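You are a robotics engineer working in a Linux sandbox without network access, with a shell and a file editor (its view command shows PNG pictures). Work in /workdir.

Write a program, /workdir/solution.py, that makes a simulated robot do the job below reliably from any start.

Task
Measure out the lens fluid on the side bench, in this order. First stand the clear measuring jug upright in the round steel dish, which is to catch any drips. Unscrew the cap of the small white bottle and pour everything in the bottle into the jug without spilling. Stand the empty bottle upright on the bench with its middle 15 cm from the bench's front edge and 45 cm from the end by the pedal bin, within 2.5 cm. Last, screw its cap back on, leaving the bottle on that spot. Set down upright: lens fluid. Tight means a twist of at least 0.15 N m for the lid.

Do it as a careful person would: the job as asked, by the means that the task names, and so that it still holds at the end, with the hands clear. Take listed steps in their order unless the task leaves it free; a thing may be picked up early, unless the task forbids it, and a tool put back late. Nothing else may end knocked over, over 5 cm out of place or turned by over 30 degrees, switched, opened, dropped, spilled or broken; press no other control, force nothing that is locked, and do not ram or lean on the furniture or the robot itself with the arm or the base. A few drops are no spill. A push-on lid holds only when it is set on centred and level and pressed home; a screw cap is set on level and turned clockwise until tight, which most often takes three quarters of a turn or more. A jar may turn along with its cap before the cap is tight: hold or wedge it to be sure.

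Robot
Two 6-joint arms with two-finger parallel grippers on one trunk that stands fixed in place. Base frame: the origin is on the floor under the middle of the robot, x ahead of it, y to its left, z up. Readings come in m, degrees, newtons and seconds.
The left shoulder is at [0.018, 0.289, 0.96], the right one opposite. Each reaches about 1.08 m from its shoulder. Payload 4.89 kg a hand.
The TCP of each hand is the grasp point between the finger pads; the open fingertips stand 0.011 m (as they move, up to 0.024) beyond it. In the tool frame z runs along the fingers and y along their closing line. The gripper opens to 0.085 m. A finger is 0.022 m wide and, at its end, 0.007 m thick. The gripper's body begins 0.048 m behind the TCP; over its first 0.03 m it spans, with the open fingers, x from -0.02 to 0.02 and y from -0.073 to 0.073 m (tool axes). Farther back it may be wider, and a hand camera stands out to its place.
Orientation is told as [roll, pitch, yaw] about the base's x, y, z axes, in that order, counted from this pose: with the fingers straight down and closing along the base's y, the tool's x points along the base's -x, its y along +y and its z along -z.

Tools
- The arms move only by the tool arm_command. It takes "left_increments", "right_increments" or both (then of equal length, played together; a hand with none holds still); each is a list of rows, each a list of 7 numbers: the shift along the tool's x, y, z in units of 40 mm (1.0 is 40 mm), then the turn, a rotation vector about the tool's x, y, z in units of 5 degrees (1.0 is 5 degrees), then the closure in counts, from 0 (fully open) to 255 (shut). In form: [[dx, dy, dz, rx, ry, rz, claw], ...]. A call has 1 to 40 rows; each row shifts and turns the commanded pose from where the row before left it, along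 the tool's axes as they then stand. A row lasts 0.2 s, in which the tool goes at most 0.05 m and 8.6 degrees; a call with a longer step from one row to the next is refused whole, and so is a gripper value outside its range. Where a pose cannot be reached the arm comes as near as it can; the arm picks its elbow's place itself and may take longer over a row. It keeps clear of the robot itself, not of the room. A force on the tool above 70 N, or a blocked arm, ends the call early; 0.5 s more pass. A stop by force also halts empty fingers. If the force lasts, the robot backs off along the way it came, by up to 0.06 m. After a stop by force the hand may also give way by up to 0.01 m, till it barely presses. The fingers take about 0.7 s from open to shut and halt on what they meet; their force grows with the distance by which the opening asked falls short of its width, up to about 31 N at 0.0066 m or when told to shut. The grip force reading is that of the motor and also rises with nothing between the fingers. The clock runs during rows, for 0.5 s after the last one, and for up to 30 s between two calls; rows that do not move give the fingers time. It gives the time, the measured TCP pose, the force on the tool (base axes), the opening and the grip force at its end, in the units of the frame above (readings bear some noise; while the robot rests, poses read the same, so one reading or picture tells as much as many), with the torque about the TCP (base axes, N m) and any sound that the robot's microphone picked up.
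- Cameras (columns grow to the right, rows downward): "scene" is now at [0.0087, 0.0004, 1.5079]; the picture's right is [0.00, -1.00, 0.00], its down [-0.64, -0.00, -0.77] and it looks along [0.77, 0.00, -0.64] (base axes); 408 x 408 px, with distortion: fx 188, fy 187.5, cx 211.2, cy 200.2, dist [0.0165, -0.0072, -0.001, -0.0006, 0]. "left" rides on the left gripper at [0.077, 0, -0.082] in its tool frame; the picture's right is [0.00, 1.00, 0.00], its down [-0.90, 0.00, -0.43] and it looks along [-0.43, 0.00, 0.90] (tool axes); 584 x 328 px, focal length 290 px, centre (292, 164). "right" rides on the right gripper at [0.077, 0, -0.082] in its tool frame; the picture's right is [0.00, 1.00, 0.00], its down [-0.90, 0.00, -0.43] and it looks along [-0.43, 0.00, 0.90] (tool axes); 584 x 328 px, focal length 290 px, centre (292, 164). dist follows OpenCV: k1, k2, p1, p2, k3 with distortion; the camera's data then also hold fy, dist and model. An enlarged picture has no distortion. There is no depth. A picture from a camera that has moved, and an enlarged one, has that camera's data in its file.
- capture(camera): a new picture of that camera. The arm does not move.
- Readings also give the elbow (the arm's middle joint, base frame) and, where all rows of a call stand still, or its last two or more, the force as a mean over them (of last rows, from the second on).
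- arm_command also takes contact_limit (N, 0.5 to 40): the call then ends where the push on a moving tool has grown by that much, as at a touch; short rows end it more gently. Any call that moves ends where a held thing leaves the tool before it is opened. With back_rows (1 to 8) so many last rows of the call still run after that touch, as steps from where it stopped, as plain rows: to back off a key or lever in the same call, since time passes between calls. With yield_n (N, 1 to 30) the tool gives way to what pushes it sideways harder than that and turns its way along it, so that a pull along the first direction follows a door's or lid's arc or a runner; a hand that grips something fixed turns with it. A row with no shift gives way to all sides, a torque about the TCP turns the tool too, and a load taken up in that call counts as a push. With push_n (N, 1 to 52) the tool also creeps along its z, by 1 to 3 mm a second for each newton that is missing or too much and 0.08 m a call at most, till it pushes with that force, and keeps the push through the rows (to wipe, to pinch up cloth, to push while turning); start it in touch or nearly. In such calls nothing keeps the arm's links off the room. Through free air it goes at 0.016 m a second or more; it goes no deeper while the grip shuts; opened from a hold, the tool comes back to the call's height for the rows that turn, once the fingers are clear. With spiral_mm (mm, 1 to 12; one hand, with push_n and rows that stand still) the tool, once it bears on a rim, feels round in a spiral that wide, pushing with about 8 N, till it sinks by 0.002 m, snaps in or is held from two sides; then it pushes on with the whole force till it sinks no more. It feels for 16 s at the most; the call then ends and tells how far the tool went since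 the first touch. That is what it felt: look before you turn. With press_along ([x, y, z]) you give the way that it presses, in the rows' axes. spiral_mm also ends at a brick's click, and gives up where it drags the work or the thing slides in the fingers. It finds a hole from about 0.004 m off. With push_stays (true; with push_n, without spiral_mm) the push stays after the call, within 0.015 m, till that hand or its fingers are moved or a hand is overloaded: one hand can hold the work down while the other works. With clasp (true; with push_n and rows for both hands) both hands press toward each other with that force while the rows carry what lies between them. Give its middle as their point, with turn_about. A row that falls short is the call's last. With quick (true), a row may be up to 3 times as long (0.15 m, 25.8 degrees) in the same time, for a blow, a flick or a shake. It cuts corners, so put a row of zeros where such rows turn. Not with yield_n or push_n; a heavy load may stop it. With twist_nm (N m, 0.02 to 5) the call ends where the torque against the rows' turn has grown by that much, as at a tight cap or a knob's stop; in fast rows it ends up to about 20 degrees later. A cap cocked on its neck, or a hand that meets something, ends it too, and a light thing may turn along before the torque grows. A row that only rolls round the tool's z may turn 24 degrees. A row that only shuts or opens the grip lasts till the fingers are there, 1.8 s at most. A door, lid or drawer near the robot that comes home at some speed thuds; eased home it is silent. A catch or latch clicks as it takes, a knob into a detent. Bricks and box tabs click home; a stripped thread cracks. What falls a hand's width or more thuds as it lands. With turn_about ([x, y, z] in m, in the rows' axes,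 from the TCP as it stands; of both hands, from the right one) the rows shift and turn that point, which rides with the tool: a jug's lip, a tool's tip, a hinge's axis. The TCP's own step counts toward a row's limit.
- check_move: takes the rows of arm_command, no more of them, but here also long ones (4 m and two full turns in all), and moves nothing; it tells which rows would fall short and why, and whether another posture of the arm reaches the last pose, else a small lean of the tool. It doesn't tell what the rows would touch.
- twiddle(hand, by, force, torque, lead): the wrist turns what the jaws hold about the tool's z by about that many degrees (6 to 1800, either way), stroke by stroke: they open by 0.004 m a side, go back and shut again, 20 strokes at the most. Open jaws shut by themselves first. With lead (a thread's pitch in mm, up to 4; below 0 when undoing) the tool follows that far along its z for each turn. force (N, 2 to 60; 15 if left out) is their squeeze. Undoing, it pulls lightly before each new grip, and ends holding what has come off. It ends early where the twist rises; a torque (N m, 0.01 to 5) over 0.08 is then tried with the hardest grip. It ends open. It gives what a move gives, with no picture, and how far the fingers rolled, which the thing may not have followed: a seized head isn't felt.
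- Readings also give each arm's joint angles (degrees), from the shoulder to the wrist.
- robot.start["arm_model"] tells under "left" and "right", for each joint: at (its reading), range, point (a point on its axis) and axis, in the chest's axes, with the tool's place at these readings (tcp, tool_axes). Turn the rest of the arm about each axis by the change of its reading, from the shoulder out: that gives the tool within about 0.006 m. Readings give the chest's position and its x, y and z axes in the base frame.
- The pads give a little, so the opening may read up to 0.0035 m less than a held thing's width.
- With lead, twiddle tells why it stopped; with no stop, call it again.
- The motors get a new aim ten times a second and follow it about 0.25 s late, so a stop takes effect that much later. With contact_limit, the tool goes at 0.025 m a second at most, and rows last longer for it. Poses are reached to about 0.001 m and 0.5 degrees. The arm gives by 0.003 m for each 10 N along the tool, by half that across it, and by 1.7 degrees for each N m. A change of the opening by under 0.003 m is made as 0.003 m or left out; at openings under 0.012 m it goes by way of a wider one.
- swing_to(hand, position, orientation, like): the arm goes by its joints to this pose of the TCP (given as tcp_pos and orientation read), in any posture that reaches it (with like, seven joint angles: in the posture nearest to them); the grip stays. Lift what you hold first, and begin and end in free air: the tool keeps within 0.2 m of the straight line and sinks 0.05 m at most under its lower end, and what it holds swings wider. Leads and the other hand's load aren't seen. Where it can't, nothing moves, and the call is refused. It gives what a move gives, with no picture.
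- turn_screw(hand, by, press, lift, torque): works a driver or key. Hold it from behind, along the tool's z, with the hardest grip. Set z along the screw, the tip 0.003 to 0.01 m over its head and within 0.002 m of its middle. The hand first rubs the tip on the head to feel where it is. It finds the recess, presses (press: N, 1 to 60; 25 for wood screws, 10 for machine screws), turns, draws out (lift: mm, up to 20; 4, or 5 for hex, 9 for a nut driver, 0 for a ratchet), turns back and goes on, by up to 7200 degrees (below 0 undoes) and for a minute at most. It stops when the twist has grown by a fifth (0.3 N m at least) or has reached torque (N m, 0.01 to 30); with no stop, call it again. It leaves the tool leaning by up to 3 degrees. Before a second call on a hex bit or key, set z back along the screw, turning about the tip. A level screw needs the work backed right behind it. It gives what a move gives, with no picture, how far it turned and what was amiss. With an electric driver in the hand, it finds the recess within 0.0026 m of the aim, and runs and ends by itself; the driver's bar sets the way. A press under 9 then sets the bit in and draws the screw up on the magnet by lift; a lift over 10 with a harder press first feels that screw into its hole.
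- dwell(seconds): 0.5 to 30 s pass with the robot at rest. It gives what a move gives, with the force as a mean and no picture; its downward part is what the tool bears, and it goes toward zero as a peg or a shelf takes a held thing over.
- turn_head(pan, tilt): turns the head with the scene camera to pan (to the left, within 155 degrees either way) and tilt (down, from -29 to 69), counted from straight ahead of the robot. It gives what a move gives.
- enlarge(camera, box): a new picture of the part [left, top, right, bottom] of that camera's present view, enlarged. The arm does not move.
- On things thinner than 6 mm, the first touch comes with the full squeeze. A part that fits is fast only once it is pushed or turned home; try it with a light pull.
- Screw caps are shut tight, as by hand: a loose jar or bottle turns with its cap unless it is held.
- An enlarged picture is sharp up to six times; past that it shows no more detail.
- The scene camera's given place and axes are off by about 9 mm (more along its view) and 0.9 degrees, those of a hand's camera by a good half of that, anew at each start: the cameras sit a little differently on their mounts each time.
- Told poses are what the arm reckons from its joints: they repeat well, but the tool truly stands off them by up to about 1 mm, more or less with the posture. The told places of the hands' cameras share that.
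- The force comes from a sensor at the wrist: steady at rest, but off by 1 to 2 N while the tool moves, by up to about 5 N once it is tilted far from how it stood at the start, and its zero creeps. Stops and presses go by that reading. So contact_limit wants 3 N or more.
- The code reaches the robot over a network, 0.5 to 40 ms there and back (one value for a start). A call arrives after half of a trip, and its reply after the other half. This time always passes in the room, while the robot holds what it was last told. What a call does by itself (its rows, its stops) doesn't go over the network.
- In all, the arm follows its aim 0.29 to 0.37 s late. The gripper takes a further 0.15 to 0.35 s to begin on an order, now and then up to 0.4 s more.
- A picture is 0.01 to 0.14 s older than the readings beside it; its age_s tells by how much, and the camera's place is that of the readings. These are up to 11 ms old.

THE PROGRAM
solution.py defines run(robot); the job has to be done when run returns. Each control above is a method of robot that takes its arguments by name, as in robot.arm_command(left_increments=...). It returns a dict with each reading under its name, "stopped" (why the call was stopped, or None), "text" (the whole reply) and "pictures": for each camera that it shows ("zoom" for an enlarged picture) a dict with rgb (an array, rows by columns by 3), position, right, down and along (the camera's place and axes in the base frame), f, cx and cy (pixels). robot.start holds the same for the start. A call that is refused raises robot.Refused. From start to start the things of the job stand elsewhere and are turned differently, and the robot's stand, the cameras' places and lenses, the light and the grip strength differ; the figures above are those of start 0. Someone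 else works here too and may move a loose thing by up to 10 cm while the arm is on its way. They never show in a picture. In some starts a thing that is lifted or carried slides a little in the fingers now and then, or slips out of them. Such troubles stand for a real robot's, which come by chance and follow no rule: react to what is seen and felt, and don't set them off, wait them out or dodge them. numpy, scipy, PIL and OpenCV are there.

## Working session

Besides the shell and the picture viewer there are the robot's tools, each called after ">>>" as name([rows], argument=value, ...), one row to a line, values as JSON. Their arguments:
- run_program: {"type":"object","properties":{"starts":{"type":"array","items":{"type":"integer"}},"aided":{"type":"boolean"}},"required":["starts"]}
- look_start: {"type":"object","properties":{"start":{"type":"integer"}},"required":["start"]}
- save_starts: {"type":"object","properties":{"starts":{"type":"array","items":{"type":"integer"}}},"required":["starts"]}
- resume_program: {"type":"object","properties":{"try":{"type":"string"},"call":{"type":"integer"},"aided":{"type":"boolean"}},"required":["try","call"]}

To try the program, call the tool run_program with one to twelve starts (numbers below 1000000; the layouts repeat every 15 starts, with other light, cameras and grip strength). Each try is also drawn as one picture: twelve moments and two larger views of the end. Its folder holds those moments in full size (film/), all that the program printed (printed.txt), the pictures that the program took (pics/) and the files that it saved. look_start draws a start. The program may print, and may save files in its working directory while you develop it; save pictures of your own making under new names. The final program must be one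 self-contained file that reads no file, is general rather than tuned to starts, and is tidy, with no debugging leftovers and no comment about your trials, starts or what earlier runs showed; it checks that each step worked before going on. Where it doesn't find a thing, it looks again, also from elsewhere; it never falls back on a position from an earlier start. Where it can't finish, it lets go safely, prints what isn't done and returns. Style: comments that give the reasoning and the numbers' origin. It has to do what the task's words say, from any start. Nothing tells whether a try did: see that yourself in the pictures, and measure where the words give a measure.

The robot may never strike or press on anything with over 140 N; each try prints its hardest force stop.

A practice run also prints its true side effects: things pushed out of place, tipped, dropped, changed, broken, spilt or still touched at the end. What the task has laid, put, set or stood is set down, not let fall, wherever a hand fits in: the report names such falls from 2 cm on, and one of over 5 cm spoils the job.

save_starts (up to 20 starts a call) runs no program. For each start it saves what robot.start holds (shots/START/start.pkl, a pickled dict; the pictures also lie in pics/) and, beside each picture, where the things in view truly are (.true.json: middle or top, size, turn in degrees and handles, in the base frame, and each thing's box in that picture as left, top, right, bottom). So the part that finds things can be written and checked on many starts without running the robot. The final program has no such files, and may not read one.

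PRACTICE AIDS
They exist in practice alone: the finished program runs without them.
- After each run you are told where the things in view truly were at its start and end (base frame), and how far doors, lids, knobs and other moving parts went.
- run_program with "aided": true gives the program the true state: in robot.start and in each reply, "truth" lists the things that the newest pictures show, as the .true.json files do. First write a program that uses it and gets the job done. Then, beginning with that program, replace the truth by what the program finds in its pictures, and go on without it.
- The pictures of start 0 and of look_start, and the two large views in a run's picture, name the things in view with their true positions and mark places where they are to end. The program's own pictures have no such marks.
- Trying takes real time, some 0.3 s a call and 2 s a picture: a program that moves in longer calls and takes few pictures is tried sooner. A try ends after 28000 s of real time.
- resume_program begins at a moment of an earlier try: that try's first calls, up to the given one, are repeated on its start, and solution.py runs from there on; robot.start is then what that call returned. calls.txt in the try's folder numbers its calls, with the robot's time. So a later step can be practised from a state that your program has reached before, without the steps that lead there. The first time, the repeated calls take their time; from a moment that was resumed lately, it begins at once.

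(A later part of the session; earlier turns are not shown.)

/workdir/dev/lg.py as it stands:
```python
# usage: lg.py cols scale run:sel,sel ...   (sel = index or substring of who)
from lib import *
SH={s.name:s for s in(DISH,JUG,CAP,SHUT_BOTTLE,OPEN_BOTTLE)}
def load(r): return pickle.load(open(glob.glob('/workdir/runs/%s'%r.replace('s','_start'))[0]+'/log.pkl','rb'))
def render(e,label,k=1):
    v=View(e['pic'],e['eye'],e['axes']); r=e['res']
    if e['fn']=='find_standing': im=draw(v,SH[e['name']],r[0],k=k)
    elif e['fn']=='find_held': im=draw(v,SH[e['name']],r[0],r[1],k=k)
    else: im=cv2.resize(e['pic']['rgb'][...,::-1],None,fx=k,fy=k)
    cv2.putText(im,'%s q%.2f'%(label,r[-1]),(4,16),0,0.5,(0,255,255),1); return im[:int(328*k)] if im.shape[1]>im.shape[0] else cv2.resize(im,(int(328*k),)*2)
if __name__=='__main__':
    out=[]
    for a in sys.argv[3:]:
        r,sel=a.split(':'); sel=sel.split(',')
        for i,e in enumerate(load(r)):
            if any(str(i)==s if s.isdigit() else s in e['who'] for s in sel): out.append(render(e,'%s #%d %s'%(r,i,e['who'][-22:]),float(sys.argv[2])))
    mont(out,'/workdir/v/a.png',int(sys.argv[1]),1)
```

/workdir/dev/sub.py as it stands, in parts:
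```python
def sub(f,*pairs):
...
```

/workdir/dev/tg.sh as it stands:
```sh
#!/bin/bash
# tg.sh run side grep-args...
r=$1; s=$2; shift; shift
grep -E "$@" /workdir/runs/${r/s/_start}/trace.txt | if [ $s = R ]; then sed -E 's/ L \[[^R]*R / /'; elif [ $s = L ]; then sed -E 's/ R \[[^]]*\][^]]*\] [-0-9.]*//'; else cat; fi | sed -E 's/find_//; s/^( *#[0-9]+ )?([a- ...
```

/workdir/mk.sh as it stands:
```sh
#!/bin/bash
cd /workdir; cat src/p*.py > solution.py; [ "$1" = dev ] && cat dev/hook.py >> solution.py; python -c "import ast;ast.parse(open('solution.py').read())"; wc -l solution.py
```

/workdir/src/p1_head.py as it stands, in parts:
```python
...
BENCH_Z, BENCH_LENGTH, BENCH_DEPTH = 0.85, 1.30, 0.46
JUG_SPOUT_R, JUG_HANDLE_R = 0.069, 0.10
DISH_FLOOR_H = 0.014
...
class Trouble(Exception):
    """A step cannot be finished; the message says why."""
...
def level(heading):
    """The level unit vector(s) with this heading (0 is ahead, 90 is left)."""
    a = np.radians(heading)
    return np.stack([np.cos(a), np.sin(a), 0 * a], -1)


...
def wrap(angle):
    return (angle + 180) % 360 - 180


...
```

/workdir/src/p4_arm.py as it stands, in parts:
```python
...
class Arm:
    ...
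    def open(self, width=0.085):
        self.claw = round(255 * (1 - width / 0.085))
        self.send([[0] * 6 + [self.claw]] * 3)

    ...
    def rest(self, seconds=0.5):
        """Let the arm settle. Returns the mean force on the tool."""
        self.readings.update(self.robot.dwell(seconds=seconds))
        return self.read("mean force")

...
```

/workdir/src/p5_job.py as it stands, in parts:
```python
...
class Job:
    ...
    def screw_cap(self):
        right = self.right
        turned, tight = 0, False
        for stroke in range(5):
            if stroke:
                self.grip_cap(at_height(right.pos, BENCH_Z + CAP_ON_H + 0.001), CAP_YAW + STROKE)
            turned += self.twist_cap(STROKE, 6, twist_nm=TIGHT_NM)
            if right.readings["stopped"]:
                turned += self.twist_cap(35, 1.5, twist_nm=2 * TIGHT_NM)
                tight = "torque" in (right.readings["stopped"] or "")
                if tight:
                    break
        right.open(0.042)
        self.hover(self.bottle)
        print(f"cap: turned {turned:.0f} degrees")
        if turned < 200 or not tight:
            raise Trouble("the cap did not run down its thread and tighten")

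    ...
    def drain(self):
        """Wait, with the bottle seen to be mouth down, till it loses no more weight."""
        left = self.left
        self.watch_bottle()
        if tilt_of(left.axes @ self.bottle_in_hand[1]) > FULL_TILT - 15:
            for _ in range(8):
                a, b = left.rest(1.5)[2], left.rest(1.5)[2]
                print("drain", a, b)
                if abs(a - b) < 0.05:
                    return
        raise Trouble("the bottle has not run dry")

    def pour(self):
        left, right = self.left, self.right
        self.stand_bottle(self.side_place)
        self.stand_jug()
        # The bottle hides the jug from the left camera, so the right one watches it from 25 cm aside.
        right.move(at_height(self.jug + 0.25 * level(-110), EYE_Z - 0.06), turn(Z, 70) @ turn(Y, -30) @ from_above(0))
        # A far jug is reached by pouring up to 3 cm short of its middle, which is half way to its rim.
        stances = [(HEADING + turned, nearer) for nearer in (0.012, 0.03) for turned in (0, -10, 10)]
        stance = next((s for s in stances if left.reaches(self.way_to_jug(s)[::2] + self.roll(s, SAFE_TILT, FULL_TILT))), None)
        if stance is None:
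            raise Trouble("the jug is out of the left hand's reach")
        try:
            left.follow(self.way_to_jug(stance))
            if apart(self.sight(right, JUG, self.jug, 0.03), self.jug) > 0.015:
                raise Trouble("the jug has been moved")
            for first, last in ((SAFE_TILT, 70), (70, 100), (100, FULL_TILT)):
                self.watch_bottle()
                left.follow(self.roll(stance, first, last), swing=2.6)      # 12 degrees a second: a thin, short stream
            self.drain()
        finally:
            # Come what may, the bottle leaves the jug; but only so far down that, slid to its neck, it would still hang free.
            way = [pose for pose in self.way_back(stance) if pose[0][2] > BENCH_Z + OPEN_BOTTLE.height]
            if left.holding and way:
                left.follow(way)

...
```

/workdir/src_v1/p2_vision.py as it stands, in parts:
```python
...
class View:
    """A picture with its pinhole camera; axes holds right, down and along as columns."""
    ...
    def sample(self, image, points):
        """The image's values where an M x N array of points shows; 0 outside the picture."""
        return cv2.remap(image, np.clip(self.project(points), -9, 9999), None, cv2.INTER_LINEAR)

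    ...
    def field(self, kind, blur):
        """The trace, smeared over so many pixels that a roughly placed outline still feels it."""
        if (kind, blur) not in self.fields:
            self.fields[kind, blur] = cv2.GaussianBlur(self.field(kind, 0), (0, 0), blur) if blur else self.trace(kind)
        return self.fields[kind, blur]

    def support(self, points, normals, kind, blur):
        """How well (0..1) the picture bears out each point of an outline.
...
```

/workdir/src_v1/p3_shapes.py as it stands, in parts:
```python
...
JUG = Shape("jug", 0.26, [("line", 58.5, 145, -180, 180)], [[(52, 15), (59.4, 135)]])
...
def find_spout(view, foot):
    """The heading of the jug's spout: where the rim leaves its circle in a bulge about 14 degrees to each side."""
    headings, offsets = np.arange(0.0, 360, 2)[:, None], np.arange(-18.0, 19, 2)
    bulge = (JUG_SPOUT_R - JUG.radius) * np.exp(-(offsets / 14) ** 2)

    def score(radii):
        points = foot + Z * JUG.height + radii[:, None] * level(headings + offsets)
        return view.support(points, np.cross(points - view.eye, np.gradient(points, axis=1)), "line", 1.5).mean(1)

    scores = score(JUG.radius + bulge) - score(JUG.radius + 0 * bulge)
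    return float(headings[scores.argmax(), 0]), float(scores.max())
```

```bash
cd /workdir/dev && cat > t15.py <<'E'
# score and error margins per context
from lg import *
import collections
R=collections.defaultdict(list)
for pat in sys.argv[1].split(','):
  for d in sorted(glob.glob('/workdir/runs/%s_*'%pat)):
    for i,e in enumerate(pickle.load(open(d+'/log.pkl','rb'))):
        if 'survey' in e['who']: continue
        R[(e['who'].split('/',1)[-1] if e['who'].count('/')>1 else e['who'],e['name'])].append((e['res'][-1],0 if e['err'] is None else 1000*np.linalg.norm(e['err'][:2]),d[-11:].replace('_start','s').split('/')[-1]+'#%d'%i))
for k,r in R.items():
    a=min(r); b=max(r,key=lambda x:x[1]); print(k,len(r),'qmin %.2f %s med %.2f | errmax %.1f %s'%(a[0],a[2],np.median([x[0] for x in r]),b[1],b[2]))
E
python t15.py 018; python - <<'E'
import sys; sys.path.insert(0,'/workdir/dev')
from lg import *
L=load('018s36'); print(L[-1]['T']['bottle'],L[-1]['T']['jug'])
E
python lg.py 3 0.8 018s36:pour/sight,drain,withdraw 018s17:pour/sight,drain,seat_cap
```

```text
('measure_bench', '') 12 qmin 0.76 018s31#0 med 0.78 | errmax 6.0 018s40#0
('stand_jug/locate', 'dish') 48 qmin 0.51 018s39#13 med 0.56 | errmax 7.4 018s37#74
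('stand_jug/locate', 'jug') 96 qmin 0.21 018s38#15 med 0.35 | errmax 12.8 018s17#82
('stand_jug', '') 12 qmin -0.07 018s17#16 med 0.14 | errmax 0.0 018s16#16
('close_in/sight', 'jug') 15 qmin 0.30 018s17#17 med 0.63 | errmax 2.7 018s44#17
('close_in/sight', 'dish') 12 qmin 0.46 018s44#19 med 0.52 | errmax 3.0 018s34#18
('fetch_bottle/locate', 'bottle') 12 qmin 0.39 018s16#22 med 0.59 | errmax 3.3 018s38#22
('close_in/sight', 'bottle') 24 qmin 0.50 018s40#24 med 0.67 | errmax 2.4 018s40#23
('grip_bottle/inspect_bottle', 'bottle') 62 qmin 0.28 018s40#69 med 0.39 | errmax 3.0 018s40#69
('grip_bottle/inspect_bottle', 'open bottle') 62 qmin 0.29 018s16#26 med 0.71 | errmax 2.6 018s17#34
('watch_bottle/has_bottle', 'bottle') 34 qmin 0.51 018s24#27 med 0.56 | errmax 2.2 018s40#28
('stand_bottle/sight', 'bottle') 13 qmin 0.57 018s36#30 med 0.64 | errmax 1.6 018s17#32
('unscrew/sight', 'cap') 12 qmin 0.74 018s37#32 med 0.79 | errmax 2.1 018s16#33
('unscrew/inspect_bottle', 'bottle') 12 qmin 0.28 018s39#33 med 0.32 | errmax 3.5 018s40#35
('unscrew/inspect_bottle', 'open bottle') 12 qmin 0.63 018s36#35 med 0.73 | errmax 2.1 018s34#34
('stand_bottle/has_bottle', 'open bottle') 60 qmin 0.51 018s36#71 med 0.60 | errmax 2.1 018s36#36
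('watch_bottle/has_bottle', 'open bottle') 175 qmin 0.42 018s36#37 med 0.60 | errmax 1.8 018s40#40
('stand_bottle/sight', 'open bottle') 37 qmin 0.57 018s38#59 med 0.78 | errmax 1.9 018s17#46
('pour/sight', 'jug') 12 qmin 0.37 018s17#53 med 0.48 | errmax 9.8 018s39#46
('fetch_cap/locate', 'cap') 12 qmin 0.86 018s16#59 med 0.91 | errmax 4.4 018s37#59
('close_in/sight', 'cap') 24 qmin 0.80 018s44#63 med 0.89 | errmax 2.3 018s37#60
('seat_cap/inspect_bottle', 'bottle') 12 qmin 0.27 018s38#74 med 0.34 | errmax 2.2 018s44#73
('seat_cap/inspect_bottle', 'open bottle') 12 qmin 0.69 018s38#75 med 0.74 | errmax 1.1 018s44#74
('close_bottle/seat_cap', 'cap') 12 qmin 0.38 018s36#74 med 0.43 | errmax 2.5 018s36#74
('withdraw/locate', 'bottle') 12 qmin 0.66 018s34#76 med 0.69 | errmax 3.3 018s38#80
{'name': 'lens fluid bottle', 'centre': [0.738, -0.003, 0.905], 'size': [0.054, 0.054, 0.11], 'yaw': 164.0, 'tilt': 0, 'foot_top_z': [0.85, 0.96]} {'name': 'measuring jug', 'centre': [0.703, -0.175, 0.936], 'size': [0.173, 0.12, 0.145], 'yaw': -179.0, 'tilt': 0, 'foot_top_z': [0.864, 1.009], 'handles': [[0.623, -0.176, 0.944]]}
```

View /workdir/v/a.png

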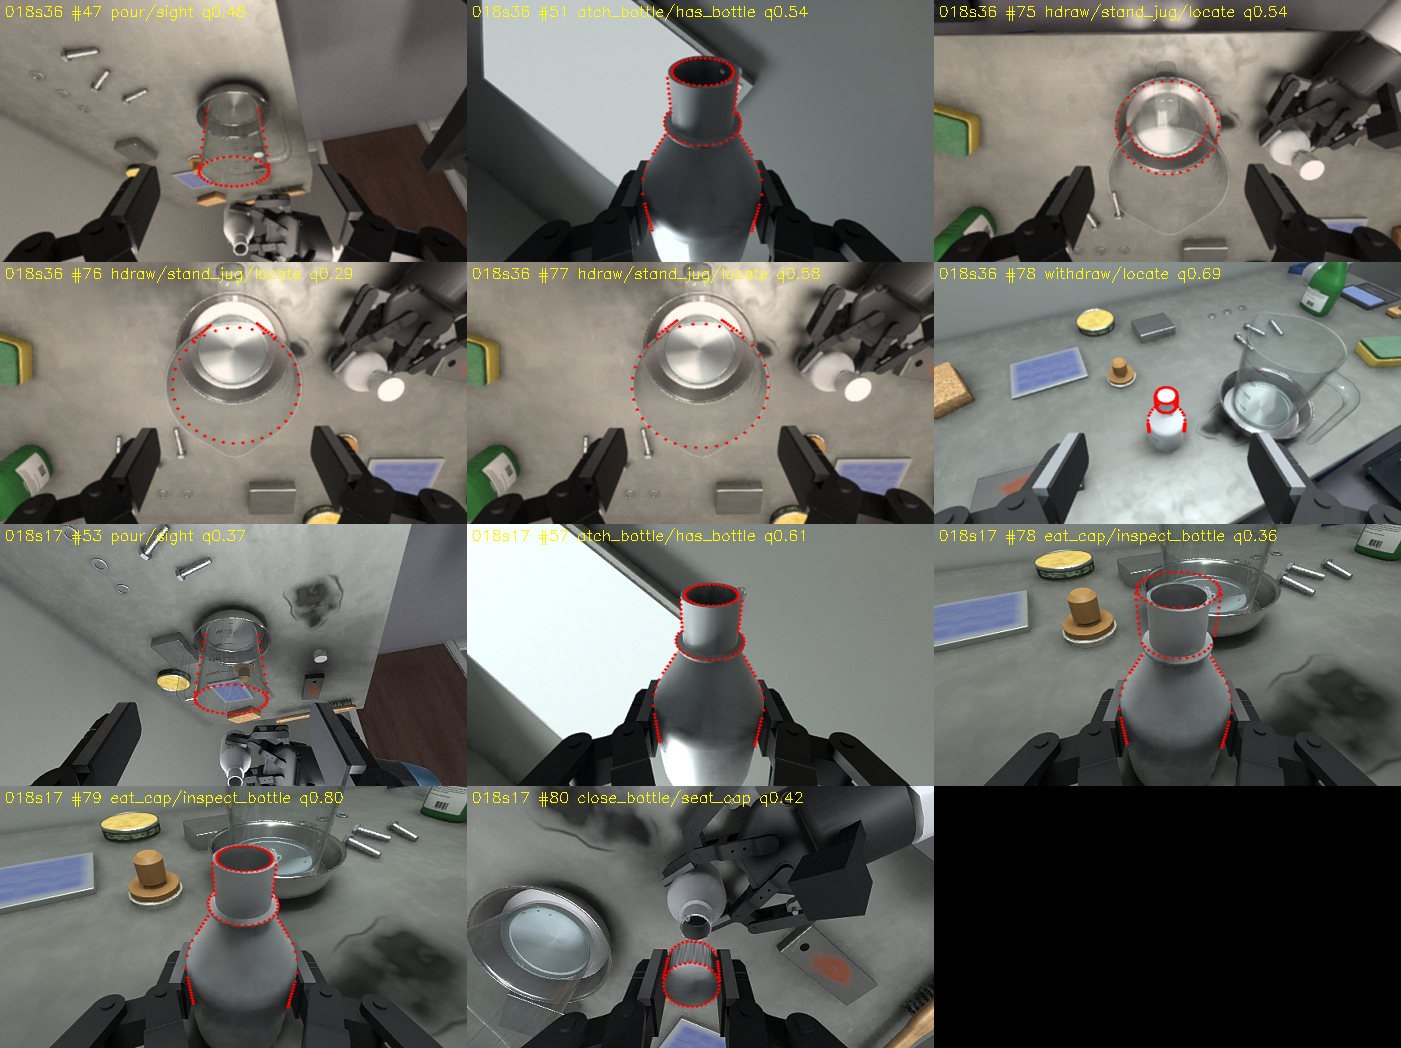

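```bash
cd /workdir; grep -h "find_spout" runs/01[5-8]*/trace.txt | sed -E 's/.* q ([-0-9.]+) .*err (-?[0-9]+)$/\1:\2/' | tr '\n' ' '; echo; grep -c "seat_cap arm_c" runs/018*/trace.txt | sed 's/runs.018_start//; s/.trace.txt//' | tr '\n' ' '; echo; grep -h "seat_cap arm_c" runs/018*/trace.txt | grep -o "row 5.*" | cut -c1-220 | head -5;  W=170 dev/tg.sh 018s17 R "carry_jug|close_in" | head -14; cd dev; python lg.py 3 0.8 018s17:16,17 018s38:15
```

```text
0.26:4 0.36:4 0.35:4 0.28:-5 0.23:3 0.06:69 0.03:178 0.28:-28 0.08:150 -0.13:-176 0.40:-3 0.10:103 0.11:4 0.19:-2 -0.06:4 -0.15:-2 0.15:0 0.14:4 0.15:3 0.13:4 0.15:3 0.18:2 0.18:-2 0.15:0 -0.08:-4 0.17:4 0.15:-4 0.18:0 -0.05:4 0.16:-5 0.18:-2 -0.07:4 0.16:3 0.16:0 0.02:-4 0.14:4 0.17:-2 0.15:-3 0.09:4 0.07:-3 0.09:5 0.14:5 
16:3 17:2 24:3 31:2 34:3 35:2 36:3 37:3 38:3 39:2 40:3 44:3 
row 5 (right hand): it sank and bears again, or is held from two sides; the commanded pose is now the measured one
row 5 (right hand): it sank and bears again, or is held from two sides; the commanded pose is now the measured one
row 5 (right hand): it sank and bears again, or is held from two sides; the commanded pose is now the measured one
row 5 (right hand): it sank and bears again, or is held from two sides; the commanded pose is now the measured one
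row 5 (right hand): it sank and bears again, or is held from two sides; the commanded pose is now the measured one
stand_jug/carry_jug arm_c 27.2 [0.6493, -0.3474, 1.1103] 0.0 0.0403 [0.5, -0.1, -0.3] 0.01  
carry_jug/close_in arm_c 29.3 [0.6188, -0.3911, 1.047] -43.0 0.0403 [0.2, 0.0, -0.2] 0.01  | jug [0.675, -0.287, 0.922] y-2.0 t0 
close_in/sight dwell 30.3 [0.6188, -0.391, 1.0469] -42.9 0.0403 [-0.1, 0.1, 0.0] 0.0  | jug [0.676, -0.268, 0.922] y-2.0 t0 
   #17 close_in/sight standing jug q 0.30 [ 0.6604 -0.2673  0.85  ] err [-2.6  0.2  0.5] 
carry_jug/close_in arm_c 32.5 [0.6217, -0.3099, 1.0474] -43.0 0.0403 [-0.1, 0.0, 0.1] 0.0  
close_in/sight dwell 33.5 [0.6215, -0.3098, 1.0473] -43.0 0.0403 [-0.2, 0.1, 0.0] 0.01  
   #18 close_in/sight standing jug q 0.70 [ 0.6612 -0.2671  0.85  ] err [-1.8  0.4  0.5] 
stand_jug/carry_jug arm_c 37.8 [0.6215, -0.3097, 0.9847] -43.0 0.0403 [-0.1, -0.1, 0.2] 0.01  
stand_jug/carry_jug arm_c 39.9 [0.6216, -0.3096, 0.9846] -43.0 0.0048 [0.2, 0.1, 0.4] 0.01  
stand_jug/carry_jug arm_c 43.2 [0.7158, -0.2435, 1.0098] -43.0 0.0048 [-0.1, -0.4, -1.7] 0.01  | jug [0.77, -0.203, 0.948] y-3.0 t0 
stand_jug/carry_jug arm_c 44.7 [0.7167, -0.2435, 1.0472] -43.0 0.0048 [0.3, -0.2, -2.2] 0.02  | jug [0.771, -0.204, 0.985] y-3.0 t0 
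carry_jug/close_in arm_c 48.0 [0.8423, -0.1571, 1.0473] -43.0 0.0048 [-0.1, -0.3, -1.6] 0.0  | jug [0.897, -0.117, 0.985] y-3.0 t0 
close_in/sight dwell 49.0 [0.8423, -0.1572, 1.0474] -43.0 0.0048 [-0.2, -0.1, -1.7] 0.0  
   #19 close_in/sight standing dish q 0.51 [ 0.8823 -0.1162  0.85  ] err [ 1.3 -1.2  0. ] 
```

View /workdir/v/a.png

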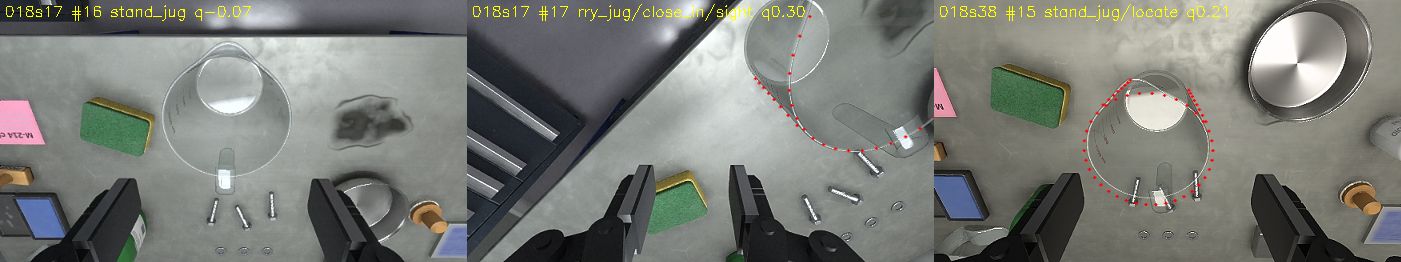

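```bash
cd /workdir/dev && cat > t16.py <<'E'
from lg import *
E=[]
for d in sorted(glob.glob('/workdir/runs/01[5-8]_*')):
    for i,e in enumerate(pickle.load(open(d+'/log.pkl','rb'))):
        if e['fn']=='find_spout': E.append((View(e['pic'],e['eye'],e['axes']),e['args'][0],e['T']['jug']['yaw']+180))
# mean polar image around true spout
acc=0
for v,foot,h in E:
    r=np.arange(.045,.08,.00025); a=np.arange(-180,180,.5)
    P=foot+Z*JUG.height+r[:,None,None]*level(h+a)[None]
    f=v.sample(v.field('line',0),P); acc=acc+np.hypot(f[...,0],f[...,1])
cv2.imwrite('/workdir/v/a.png',cv2.resize((acc/acc.max()*255).astype(np.uint8),None,fx=1.5,fy=1.5))
print([(int(x),round(1000*r[acc[:,np.argmin(abs(a-x))].argmax()],1)) for x in range(-40,41,5)])
def sp(view,foot,bulge,off,blur,w):
    headings=np.arange(0.0,360,2)[:,None]
    def score(radii):
        points = foot + Z * JUG.height + radii[:, None] * level(headings + off)
        return view.support(points, np.cross(points - view.eye, np.gradient(points, axis=1)), "line", blur).mean(1)
    return headings[:,0],score(JUG.radius+bulge)-w*score(JUG.radius+0*bulge)
for name,off,bf in(('g14',np.arange(-18.,19,2),lambda o:.0105*np.exp(-(o/14)**2)),('t28',np.arange(-21.,22,2),lambda o:.0105*(1-abs(o)/28)),('t24',np.arange(-17.,18,2),lambda o:.0105*(1-abs(o)/24)),('t30b',np.arange(-17.,18,2),lambda o:.009*(1-abs(o)/30)),('g20',np.arange(-18.,19,2),lambda o:.009*np.exp(-(o/20)**2))):
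  for blur in(1.5,3):
    for w in(1,0.5):
        m=[]
        for v,foot,h in E:
            H,s=sp(v,foot,bf(off),off,blur,w); ok=abs(wrap(H-h))<20; m.append(s[ok].max()-s[~ok].max())
        print(name,blur,w,np.sort(m)[:3].round(2),np.median(m).round(2))
E
OMP_NUM_THREADS=1 python t16.py
```

```text
[(-40, np.float64(58.5)), (-35, np.float64(58.8)), (-30, np.float64(59.0)), (-25, np.float64(60.0)), (-20, np.float64(61.5)), (-15, np.float64(64.0)), (-10, np.float64(66.8)), (-5, np.float64(69.0)), (0, np.float64(70.0)), (5, np.float64(69.0)), (10, np.float64(66.8)), (15, np.float64(64.0)), (20, np.float64(61.5)), (25, np.float64(60.0)), (30, np.float64(59.0)), (35, np.float64(58.8)), (40, np.float64(58.5))]
g14 1.5 1 [-0.19 -0.06 -0.04] 0.2
g14 1.5 0.5 [-0.18 -0.06 -0.04] 0.13
g14 3 1 [-0.15 -0.03 -0.02] 0.11
g14 3 0.5 [-0.14 -0.03 -0.02] 0.09
t28 1.5 1 [-0.14 -0.05 -0.03] 0.16
t28 1.5 0.5 [-0.13 -0.05 -0.03] 0.12
t28 3 1 [-0.12 -0.03 -0.02] 0.1
t28 3 0.5 [-0.11 -0.03 -0.02] 0.09
t24 1.5 1 [-0.15 -0.06 -0.04] 0.16
t24 1.5 0.5 [-0.14 -0.05 -0.04] 0.1
t24 3 1 [-0.13 -0.03 -0.02] 0.09
t24 3 0.5 [-0.12 -0.03 -0.02] 0.07
t30b 1.5 1 [-0.09 -0.05 -0.03] 0.09
t30b 1.5 0.5 [-0.09 -0.05 -0.05] 0.07
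t30b 3 1 [-0.1  -0.03 -0.02] 0.07
t30b 3 0.5 [-0.09 -0.03 -0.03] 0.06
g20 1.5 1 [-0.13 -0.06 -0.05] 0.13
g20 1.5 0.5 [-0.12 -0.08 -0.05] 0.1
g20 3 1 [-0.13 -0.03 -0.02] 0.09
g20 3 0.5 [-0.12 -0.03 -0.02] 0.08
```

View /workdir/v/a.png

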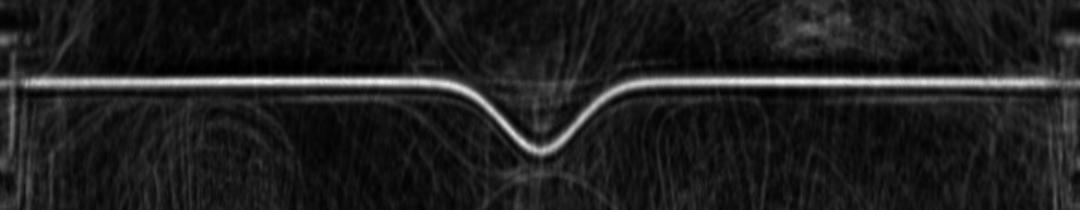

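```bash
cd /workdir/dev && cat > t16.py <<'E'
from lg import *
E=[]
for d in sorted(glob.glob('/workdir/runs/01[5-8]_*')):
    for i,e in enumerate(pickle.load(open(d+'/log.pkl','rb'))):
        if e['fn']=='find_spout': E.append((View(e['pic'],e['eye'],e['axes']),e['args'][0],e['T']['jug']['yaw']+180,d[14:]+'#%d'%i))
def sp(view,foot,bulge,off,blur,w):
    headings=np.arange(0.0,360,2)[:,None]
    def score(radii):
        points = foot + Z * JUG.height + radii[:, None] * level(headings + off)
        return view.support(points, np.cross(points - view.eye, np.gradient(points, axis=1)), "line", blur).mean(1)
    return headings[:,0],score(JUG.radius+bulge)-w*score(JUG.radius+0*bulge)
for n in(16,20):
  off=np.arange(-n,n+1.,2)
  for blur in(1,1.5,2.5):
    for w in(1,0.5):
        m=[]
        for v,foot,h,nm in E:
            H,s=sp(v,foot,.0115*np.exp(-(off/17.5)**2),off,blur,w); ok=abs(wrap(H-h))<20; m.append(s[ok].max()-s[~ok].max())
        print(n,blur,w,np.sort(m)[:9].round(2),np.median(m).round(2))
print([E[i][3] for i in np.argsort(m)[:9]])
E
OMP_NUM_THREADS=1 python t16.py
```

```text
16 1 1 [-0.2  -0.06 -0.06 -0.03 -0.02  0.08  0.14  0.18  0.21] 0.35
16 1 0.5 [-0.19 -0.06 -0.06 -0.03 -0.02  0.19  0.19  0.2   0.2 ] 0.29
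16 1.5 1 [-0.19 -0.05 -0.04 -0.03 -0.02  0.06  0.06  0.1   0.17] 0.26
16 1.5 0.5 [-0.19 -0.05 -0.04 -0.03 -0.02  0.13  0.13  0.15  0.15] 0.22
16 2.5 1 [-0.18 -0.04 -0.03 -0.02 -0.01  0.03  0.03  0.07  0.11] 0.15
16 2.5 0.5 [-0.16 -0.04 -0.03 -0.02 -0.01  0.06  0.08  0.08  0.08] 0.14
20 1 1 [-0.17 -0.07 -0.05 -0.03 -0.02  0.14  0.15  0.19  0.26] 0.36
20 1 0.5 [-0.16 -0.07 -0.05 -0.03 -0.02  0.19  0.2   0.2   0.21] 0.29
20 1.5 1 [-0.18 -0.06 -0.04 -0.03 -0.02  0.07  0.1   0.12  0.2 ] 0.27
20 1.5 0.5 [-0.17 -0.06 -0.04 -0.03 -0.02  0.13  0.14  0.14  0.16] 0.21
20 2.5 1 [-0.17 -0.04 -0.03 -0.02 -0.01  0.05  0.05  0.09  0.12] 0.15
20 2.5 0.5 [-0.15 -0.04 -0.03 -0.02 -0.02  0.07  0.08  0.08  0.09] 0.13
['015_start2#25', '015_start7#18', '015_start14#18', '015_start2#36', '015_start2#12', '018_start35#16', '018_start34#16', '016_start16#16', '018_start37#16']
```

```bash
cd /workdir && cat > /tmp/e.py <<'E'
import sys; sys.path.insert(0,'/workdir/dev')
from sub import sub
sub('p1_head.py',("JUG_SPOUT_R, JUG_HANDLE_R = 0.069, 0.10","JUG_SPOUT_R, JUG_HANDLE_R = 0.07, 0.10"))
sub('p3_shapes.py',("in a bulge about 14 degrees to each side","in a bell-shaped bulge"),("np.arange(-18.0, 19, 2)","np.arange(-20.0, 21, 2)"),("(offsets / 14) ** 2)","(offsets / 17.5) ** 2)"),('"line", 1.5).mean(1)','"line", 1).mean(1)'),
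 ("- score(JUG.radius + 0 * bulge)","- 0.5 * score(JUG.radius + 0 * bulge)"))
sub('p5_job.py',("self.jug) > 0.015:\n                raise Trouble(\"the jug has been moved\")","self.jug) > 0.02:\n                raise Trouble(\"the jug has been moved\")"),
 ('''                a, b = left.rest(1.5)[2], left.rest(1.5)[2]
                print("drain", a, b)
                if abs(a - b) < 0.05:
''','''                if abs(left.rest(1.5)[2] - left.rest(1.5)[2]) < 0.04:      # two means at rest agree this well
'''),('        print(f"cap: turned {turned:.0f} degrees")\n',''))
E
python /tmp/e.py; cd dev; python lg.py 3 0.8 015s2:10,23,34 015s7:16 015s14:16; W=170 ./tg.sh 015s7 R "#1[4-9] "; W=170 ./tg.sh 015s14 R "#1[4-9] "
```

```text
   #14 close_in/sight standing dish q 0.38 [ 0.8174 -0.1408  0.85  ] err [ 1.4 -1.8  0. ] 
   #15 stand_jug/locate standing dish q 0.43 [ 0.8187 -0.1413  0.85  ] err [ 2.7 -2.3  0. ] 
   #16 stand_jug/locate standing jug q 0.27 [ 0.7543 -0.1991  0.85  ] err [-61.2 -58.7 -13.5] 
   #17 stand_jug/locate standing jug q 0.27 [ 0.7538 -0.1986  0.864 ] err [-61.7 -58.2   0.5] 
   #18 stand_jug spout  q 0.10 88.0 err None spout 88 err 103
   #19 close_in/sight standing jug q 0.12 [ 0.6441 -0.2038  0.864 ] err [-171.5  -63.5    0.5] 
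   #14 close_in/sight standing dish q 0.35 [ 0.8116 -0.176   0.85  ] err [ 2.6 -3.   0. ] 
   #15 stand_jug/locate standing dish q 0.48 [ 0.8133 -0.1755  0.85  ] err [ 4.3 -2.5  0. ] 
   #16 stand_jug/locate standing jug q 0.19 [ 0.7483 -0.2334  0.85  ] err [-61.4 -56.4 -13.5] 
   #17 stand_jug/locate standing jug q 0.18 [ 0.7483 -0.2327  0.864 ] err [-61.3 -55.6   0.5] 
   #18 stand_jug spout  q 0.06 82.0 err None spout 82 err 69
   #19 close_in/sight standing jug q 0.16 [ 0.8287 -0.1799  0.85  ] err [ 19.1  -2.8 -13.5] 
```

View /workdir/v/a.png

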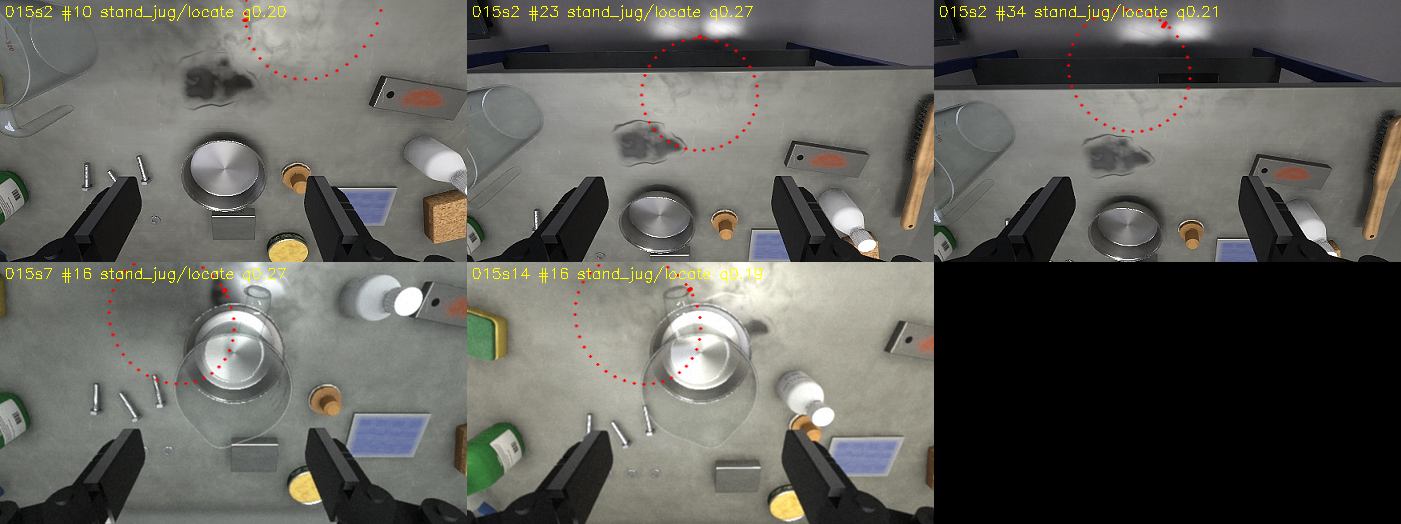

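```bash
cd /workdir && ./mk.sh
```

```text
974 solution.py
```

>>> run_program(starts=[100,101,102,103,104,105,106,107,108,109,110,111])

```text
start 100: the program ran to its end; ended at 427 s after 349 calls; force stops 0; side effects: none; picture: runs/019_start100/film.png
truly, at the start (base frame, m): measuring jug middle [0.793, -0.365, 0.922], turned 3.0 degrees; steel parts dish middle [0.8, -0.147, 0.871], turned 168.0 degrees; lens fluid bottle middle [0.697, 0.198, 0.905], turned 50.0 degrees; side bench top [0.87, -0.2, 0.85], turned 180.0 degrees; lid middle [0.697, 0.198, 0.954], turned 50.0 degrees
truly, at the end (base frame, m): measuring jug middle [0.818, -0.149, 0.936], turned 1.0 degrees; steel parts dish middle [0.8, -0.147, 0.871], turned 168.0 degrees; lens fluid bottle middle [0.786, 0.008, 0.905], turned 50.0 degrees; side bench top [0.87, -0.2, 0.85], turned 180.0 degrees; lid middle [0.786, 0.008, 0.954], turned -141.0 degrees; clamp bar middle [0.8, 0.2, 0.858], turned -100.0 degrees; felt wax applicator middle [0.95, 0.02, 0.874], turned 180.0 degrees; wire brush middle [0.81, 0.36, 0.87], turned -172.0 degrees; cover plate middle [1.03, 0.15, 0.854], turned -90.0 degrees
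truly, parts that move: degreaser spray trigger turns from 0 (shut) to 20 (open) degrees: -0 at the start, -0 to -0 on the way, -0 at the end
Done.

start 101: the program ran to its end; ended at 426 s after 349 calls; force stops 0; side effects: none; picture: runs/019_start101/film.png
truly, at the start (base frame, m): measuring jug middle [0.685, -0.37, 0.922], turned 180.0 degrees; steel parts dish middle [0.663, -0.171, 0.871], turned -82.0 degrees; lens fluid bottle middle [0.648, 0.26, 0.905], turned -22.0 degrees; side bench top [0.82, -0.2, 0.85], turned 180.0 degrees
truly, at the end (base frame, m): measuring jug middle [0.646, -0.172, 0.936], turned -176.0 degrees; steel parts dish middle [0.663, -0.171, 0.871], turned -82.0 degrees; lens fluid bottle middle [0.738, -0.004, 0.905], turned -23.0 degrees; side bench top [0.82, -0.2, 0.85], turned 180.0 degrees; lid middle [0.738, -0.004, 0.954], turned 148.0 degrees; clamp bar middle [0.75, 0.2, 0.858], turned -100.0 degrees; felt wax applicator middle [0.9, 0.02, 0.874], turned 180.0 degrees; wire brush middle [0.76, 0.36, 0.87], turned -172.0 degrees; cover plate middle [0.98, 0.15, 0.854], turned -90.0 degrees
truly, parts that move: degreaser spray trigger turns from 0 (shut) to 20 (open) degrees: -0 at the start, -0 to -0 on the way, -0 at the end
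Done.

start 102: the program ran to its end; ended at 428 s after 343 calls; force stops 0; side effects: none; picture: runs/019_start102/film.png
truly, at the start (base frame, m): measuring jug middle [0.685, -0.37, 0.922], turned 180.0 degrees; steel parts dish middle [0.773, -0.133, 0.871], turned -85.0 degrees; lens fluid bottle middle [0.787, 0.018, 0.905], turned 176.0 degrees; side bench top [0.82, -0.2, 0.85], turned -180.0 degrees
truly, at the end (base frame, m): measuring jug middle [0.758, -0.132, 0.936], turned -180.0 degrees; steel parts dish middle [0.773, -0.133, 0.871], turned -85.0 degrees; lens fluid bottle middle [0.735, -0.005, 0.905], turned 172.0 degrees; side bench top [0.82, -0.2, 0.85], turned -180.0 degrees; lid middle [0.735, -0.005, 0.954], turned -16.0 degrees; clamp bar middle [0.75, 0.2, 0.858], turned -100.0 degrees; felt wax applicator middle [0.9, 0.02, 0.874], turned -180.0 degrees; wire brush middle [0.76, 0.36, 0.87], turned -172.0 degrees
truly, parts that move: degreaser spray trigger turns from 0 (shut) to 20 (open) degrees: -0 at the start, -0 to -0 on the way, -0 at the end
Done.

start 103: the program ran to its end; ended at 502 s after 414 calls; force stops 0; side effects: none; picture: runs/019_start103/film.png
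truly, at the start (base frame, m): measuring jug middle [0.635, -0.37, 0.922], turned 180.0 degrees; steel parts dish middle [0.635, -0.161, 0.871], turned -28.0 degrees; lens fluid bottle middle [0.565, 0.066, 0.905], turned -9.0 degrees; side bench top [0.77, -0.2, 0.85], turned 180.0 degrees; lid middle [0.565, 0.066, 0.954], turned -9.0 degrees
truly, at the end (base frame, m): measuring jug middle [0.62, -0.162, 0.936], turned 180.0 degrees; steel parts dish middle [0.635, -0.161, 0.871], turned -28.0 degrees; lens fluid bottle middle [0.691, 0.0, 0.905], turned -10.0 degrees; side bench top [0.77, -0.2, 0.85], turned 180.0 degrees; lid middle [0.691, 0.0, 0.954], turned 171.0 degrees; clamp bar middle [0.7, 0.2, 0.858], turned -100.0 degrees; felt wax applicator middle [0.85, 0.02, 0.874], turned 180.0 degrees; wire brush middle [0.71, 0.36, 0.87], turned -172.0 degrees
truly, parts that move: degreaser spray trigger turns from 0 (shut) to 20 (open) degrees: -0 at the start, -0 to -0 on the way, -0 at the end
Trouble (pour the fluid into the jug): the bottle has slipped from its place in the fingers
Done.

start 104: the program ran to its end; ended at 421 s after 350 calls; force stops 0; side effects: none; picture: runs/019_start104/film.png
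truly, at the start (base frame, m): measuring jug middle [0.746, -0.369, 0.922], turned -167.0 degrees; steel parts dish middle [0.809, -0.173, 0.871], turned -86.0 degrees; lens fluid bottle middle [0.869, -0.015, 0.905], turned -65.0 degrees; side bench top [0.87, -0.2, 0.85], turned -180.0 degrees
truly, at the end (base frame, m): measuring jug middle [0.795, -0.177, 0.936], turned -167.0 degrees; steel parts dish middle [0.809, -0.173, 0.871], turned -86.0 degrees; lens fluid bottle middle [0.782, -0.003, 0.905], turned -70.0 degrees; side bench top [0.87, -0.2, 0.85], turned -180.0 degrees; lid middle [0.782, -0.003, 0.954], turned 105.0 degrees; clamp bar middle [0.8, 0.2, 0.858], turned -100.0 degrees; felt wax applicator middle [0.95, 0.02, 0.874], turned -180.0 degrees; wire brush middle [0.81, 0.36, 0.87], turned -172.0 degrees; cover plate middle [1.03, 0.15, 0.854], turned -90.0 degrees
truly, parts that move: degreaser spray trigger turns from 0 (shut) to 20 (open) degrees: -0 at the start, -0 to -0 on the way, -0 at the end
Done.

start 105: the program ran to its end; ended at 453 s after 364 calls; force stops 0; side effects: none; picture: runs/019_start105/film.png
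truly, at the start (base frame, m): measuring jug middle [0.685, -0.37, 0.922], turned 180.0 degrees; steel parts dish middle [0.818, -0.135, 0.871], turned -79.0 degrees; lens fluid bottle middle [0.625, 0.095, 0.905], turned 119.0 degrees; side bench top [0.82, -0.2, 0.85], turned 180.0 degrees; lid middle [0.625, 0.095, 0.954], turned 119.0 degrees
truly, at the end (base frame, m): measuring jug middle [0.805, -0.137, 0.936], turned 179.0 degrees; steel parts dish middle [0.818, -0.135, 0.871], turned -79.0 degrees; lens fluid bottle middle [0.744, -0.004, 0.905], turned 108.0 degrees; side bench top [0.82, -0.2, 0.85], turned 180.0 degrees; lid middle [0.744, -0.004, 0.954], turned -88.0 degrees; clamp bar middle [0.75, 0.2, 0.858], turned -100.0 degrees; felt wax applicator middle [0.9, 0.02, 0.874], turned 180.0 degrees; wire brush middle [0.76, 0.36, 0.87], turned -172.0 degrees; cover plate middle [0.98, 0.15, 0.854], turned -90.0 degrees
truly, parts that move: degreaser spray trigger turns from 0 (shut) to 20 (open) degrees: -0 at the start, -0 to -0 on the way, -0 at the end
Done.

start 106: the program ran to its end; ended at 435 s after 345 calls; force stops 0; side effects: none; picture: runs/019_start106/film.png
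truly, at the start (base frame, m): measuring jug middle [0.735, -0.37, 0.922], turned 180.0 degrees; steel parts dish middle [0.744, -0.158, 0.871], turned 87.0 degrees; lens fluid bottle middle [0.684, 0.101, 0.905], turned -138.0 degrees; side bench top [0.87, -0.2, 0.85], turned 180.0 degrees
truly, at the end (base frame, m): measuring jug middle [0.731, -0.159, 0.936], turned 179.0 degrees; steel parts dish middle [0.744, -0.158, 0.871], turned 87.0 degrees; lens fluid bottle middle [0.789, -0.005, 0.905], turned -137.0 degrees; side bench top [0.87, -0.2, 0.85], turned 180.0 degrees; lid middle [0.789, -0.005, 0.954], turned 40.0 degrees; clamp bar middle [0.8, 0.2, 0.858], turned -100.0 degrees; felt wax applicator middle [0.95, 0.02, 0.874], turned 180.0 degrees; wire brush middle [0.81, 0.36, 0.87], turned -172.0 degrees; cover plate middle [1.03, 0.15, 0.854], turned -90.0 degrees
truly, parts that move: degreaser spray trigger turns from 0 (shut) to 20 (open) degrees: -0 at the start, -0 to -0 on the way, -0 at the end
Done.

start 107: the program ran to its end; ended at 445 s after 357 calls; force stops 0; side effects: none; picture: runs/019_start107/film.png
truly, at the start (base frame, m): measuring jug middle [0.672, -0.35, 0.922], turned -2.0 degrees; steel parts dish middle [0.881, -0.115, 0.871], turned 74.0 degrees; lens fluid bottle middle [0.846, 0.236, 0.905], turned 128.0 degrees; side bench top [0.82, -0.2, 0.85], turned 180.0 degrees
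truly, at the end (base frame, m): measuring jug middle [0.898, -0.118, 0.936], turned -4.0 degrees; steel parts dish middle [0.881, -0.115, 0.871], turned 74.0 degrees; lens fluid bottle middle [0.741, 0.0, 0.905], turned 129.0 degrees; side bench top [0.82, -0.2, 0.85], turned 180.0 degrees; lid middle [0.741, 0.0, 0.954], turned -61.0 degrees; clamp bar middle [0.75, 0.2, 0.858], turned -100.0 degrees; felt wax applicator middle [0.9, 0.02, 0.874], turned 180.0 degrees; wire brush middle [0.76, 0.36, 0.87], turned -172.0 degrees; cover plate middle [0.98, 0.15, 0.854], turned -90.0 degrees
truly, parts that move: degreaser spray trigger turns from 0 (shut) to 20 (open) degrees: -0 at the start, -0 to -0 on the way, -0 at the end
Done.

start 108: the program ran to its end; ended at 437 s after 345 calls; force stops 0; side effects: none; picture: runs/019_start108/film.png
truly, at the start (base frame, m): measuring jug middle [0.71, -0.342, 0.922], turned -10.0 degrees; steel parts dish middle [0.846, -0.144, 0.871], turned 84.0 degrees; lens fluid bottle middle [0.655, 0.014, 0.905], turned -78.0 degrees; side bench top [0.82, -0.2, 0.85], turned 180.0 degrees; lid middle [0.655, 0.014, 0.954], turned -78.0 degrees
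truly, at the end (base frame, m): measuring jug middle [0.862, -0.149, 0.936], turned -18.0 degrees; steel parts dish middle [0.846, -0.144, 0.871], turned 84.0 degrees; lens fluid bottle middle [0.735, 0.005, 0.905], turned -71.0 degrees; side bench top [0.82, -0.2, 0.85], turned 180.0 degrees; lid middle [0.735, 0.005, 0.954], turned 92.0 degrees; clamp bar middle [0.75, 0.2, 0.858], turned -100.0 degrees; felt wax applicator middle [0.9, 0.02, 0.874], turned 180.0 degrees; wire brush middle [0.76, 0.36, 0.87], turned -172.0 degrees
truly, parts that move: degreaser spray trigger turns from 0 (shut) to 20 (open) degrees: -0 at the start, -0 to -0 on the way, -0 at the end
Done.

start 109: the program ran to its end; ended at 421 s after 341 calls; force stops 0; side effects: none; picture: runs/019_start109/film.png
truly, at the start (base frame, m): measuring jug middle [0.769, -0.411, 0.922], turned 0.0 degrees; steel parts dish middle [0.7, -0.208, 0.871], turned -97.0 degrees; lens fluid bottle middle [0.691, 0.011, 0.905], turned -167.0 degrees; side bench top [0.82, -0.25, 0.85], turned 180.0 degrees
truly, at the end (base frame, m): measuring jug middle [0.718, -0.211, 0.936], turned -3.0 degrees; steel parts dish middle [0.7, -0.208, 0.871], turned -97.0 degrees; lens fluid bottle middle [0.737, -0.056, 0.905], turned -164.0 degrees; side bench top [0.82, -0.25, 0.85], turned 180.0 degrees; lid middle [0.737, -0.056, 0.954], turned 0.0 degrees; clamp bar middle [0.75, 0.15, 0.858], turned -100.0 degrees; felt wax applicator middle [0.9, -0.03, 0.874], turned 180.0 degrees; wire brush middle [0.76, 0.31, 0.87], turned -172.0 degrees; cover plate middle [0.98, 0.1, 0.854], turned -90.0 degrees
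truly, parts that move: degreaser spray trigger turns from 0 (shut) to 20 (open) degrees: -0 at the start, -0 to -0 on the way, -0 at the end
Done.

start 110: the program ran to its end; ended at 429 s after 353 calls; force stops 0; side effects: none; picture: runs/019_start110/film.png
truly, at the start (base frame, m): measuring jug middle [0.685, -0.37, 0.922], turned 180.0 degrees; steel parts dish middle [0.69, -0.162, 0.871], turned 160.0 degrees; lens fluid bottle middle [0.642, 0.249, 0.905], turned 169.0 degrees; side bench top [0.82, -0.2, 0.85], turned 180.0 degrees; lid middle [0.642, 0.249, 0.954], turned 169.0 degrees
truly, at the end (base frame, m): measuring jug middle [0.676, -0.162, 0.936], turned 179.0 degrees; steel parts dish middle [0.69, -0.162, 0.871], turned 160.0 degrees; lens fluid bottle middle [0.735, 0.0, 0.905], turned 168.0 degrees; side bench top [0.82, -0.2, 0.85], turned 180.0 degrees; lid middle [0.735, 0.0, 0.954], turned -22.0 degrees; clamp bar middle [0.75, 0.2, 0.858], turned -100.0 degrees; felt wax applicator middle [0.9, 0.02, 0.874], turned 180.0 degrees; wire brush middle [0.76, 0.36, 0.87], turned -172.0 degrees; cover plate middle [0.98, 0.15, 0.854], turned -90.0 degrees
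truly, parts that move: degreaser spray trigger turns from 0 (shut) to 20 (open) degrees: -0 at the start, -0 to -0 on the way, -0 at the end
Done.

start 111: the program ran to its end; ended at 418 s after 344 calls; force stops 0; side effects: none; picture: runs/019_start111/film.png
truly, at the start (base frame, m): measuring jug middle [0.685, -0.37, 0.922], turned 180.0 degrees; steel parts dish middle [0.716, -0.174, 0.871], turned 33.0 degrees; lens fluid bottle middle [0.707, -0.014, 0.905], turned 163.0 degrees; side bench top [0.82, -0.2, 0.85], turned 180.0 degrees
truly, at the end (base frame, m): measuring jug middle [0.704, -0.175, 0.936], turned 179.0 degrees; steel parts dish middle [0.716, -0.174, 0.871], turned 33.0 degrees; lens fluid bottle middle [0.735, 0.004, 0.905], turned 169.0 degrees; side bench top [0.82, -0.2, 0.85], turned 180.0 degrees; lid middle [0.735, 0.004, 0.954], turned -28.0 degrees; clamp bar middle [0.75, 0.2, 0.858], turned -100.0 degrees; felt wax applicator middle [0.9, 0.02, 0.874], turned 180.0 degrees; wire brush middle [0.76, 0.36, 0.87], turned -172.0 degrees
truly, parts that move: degreaser spray trigger turns from 0 (shut) to 20 (open) degrees: -0 at the start, -0 to -0 on the way, -0 at the end
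Done.
```

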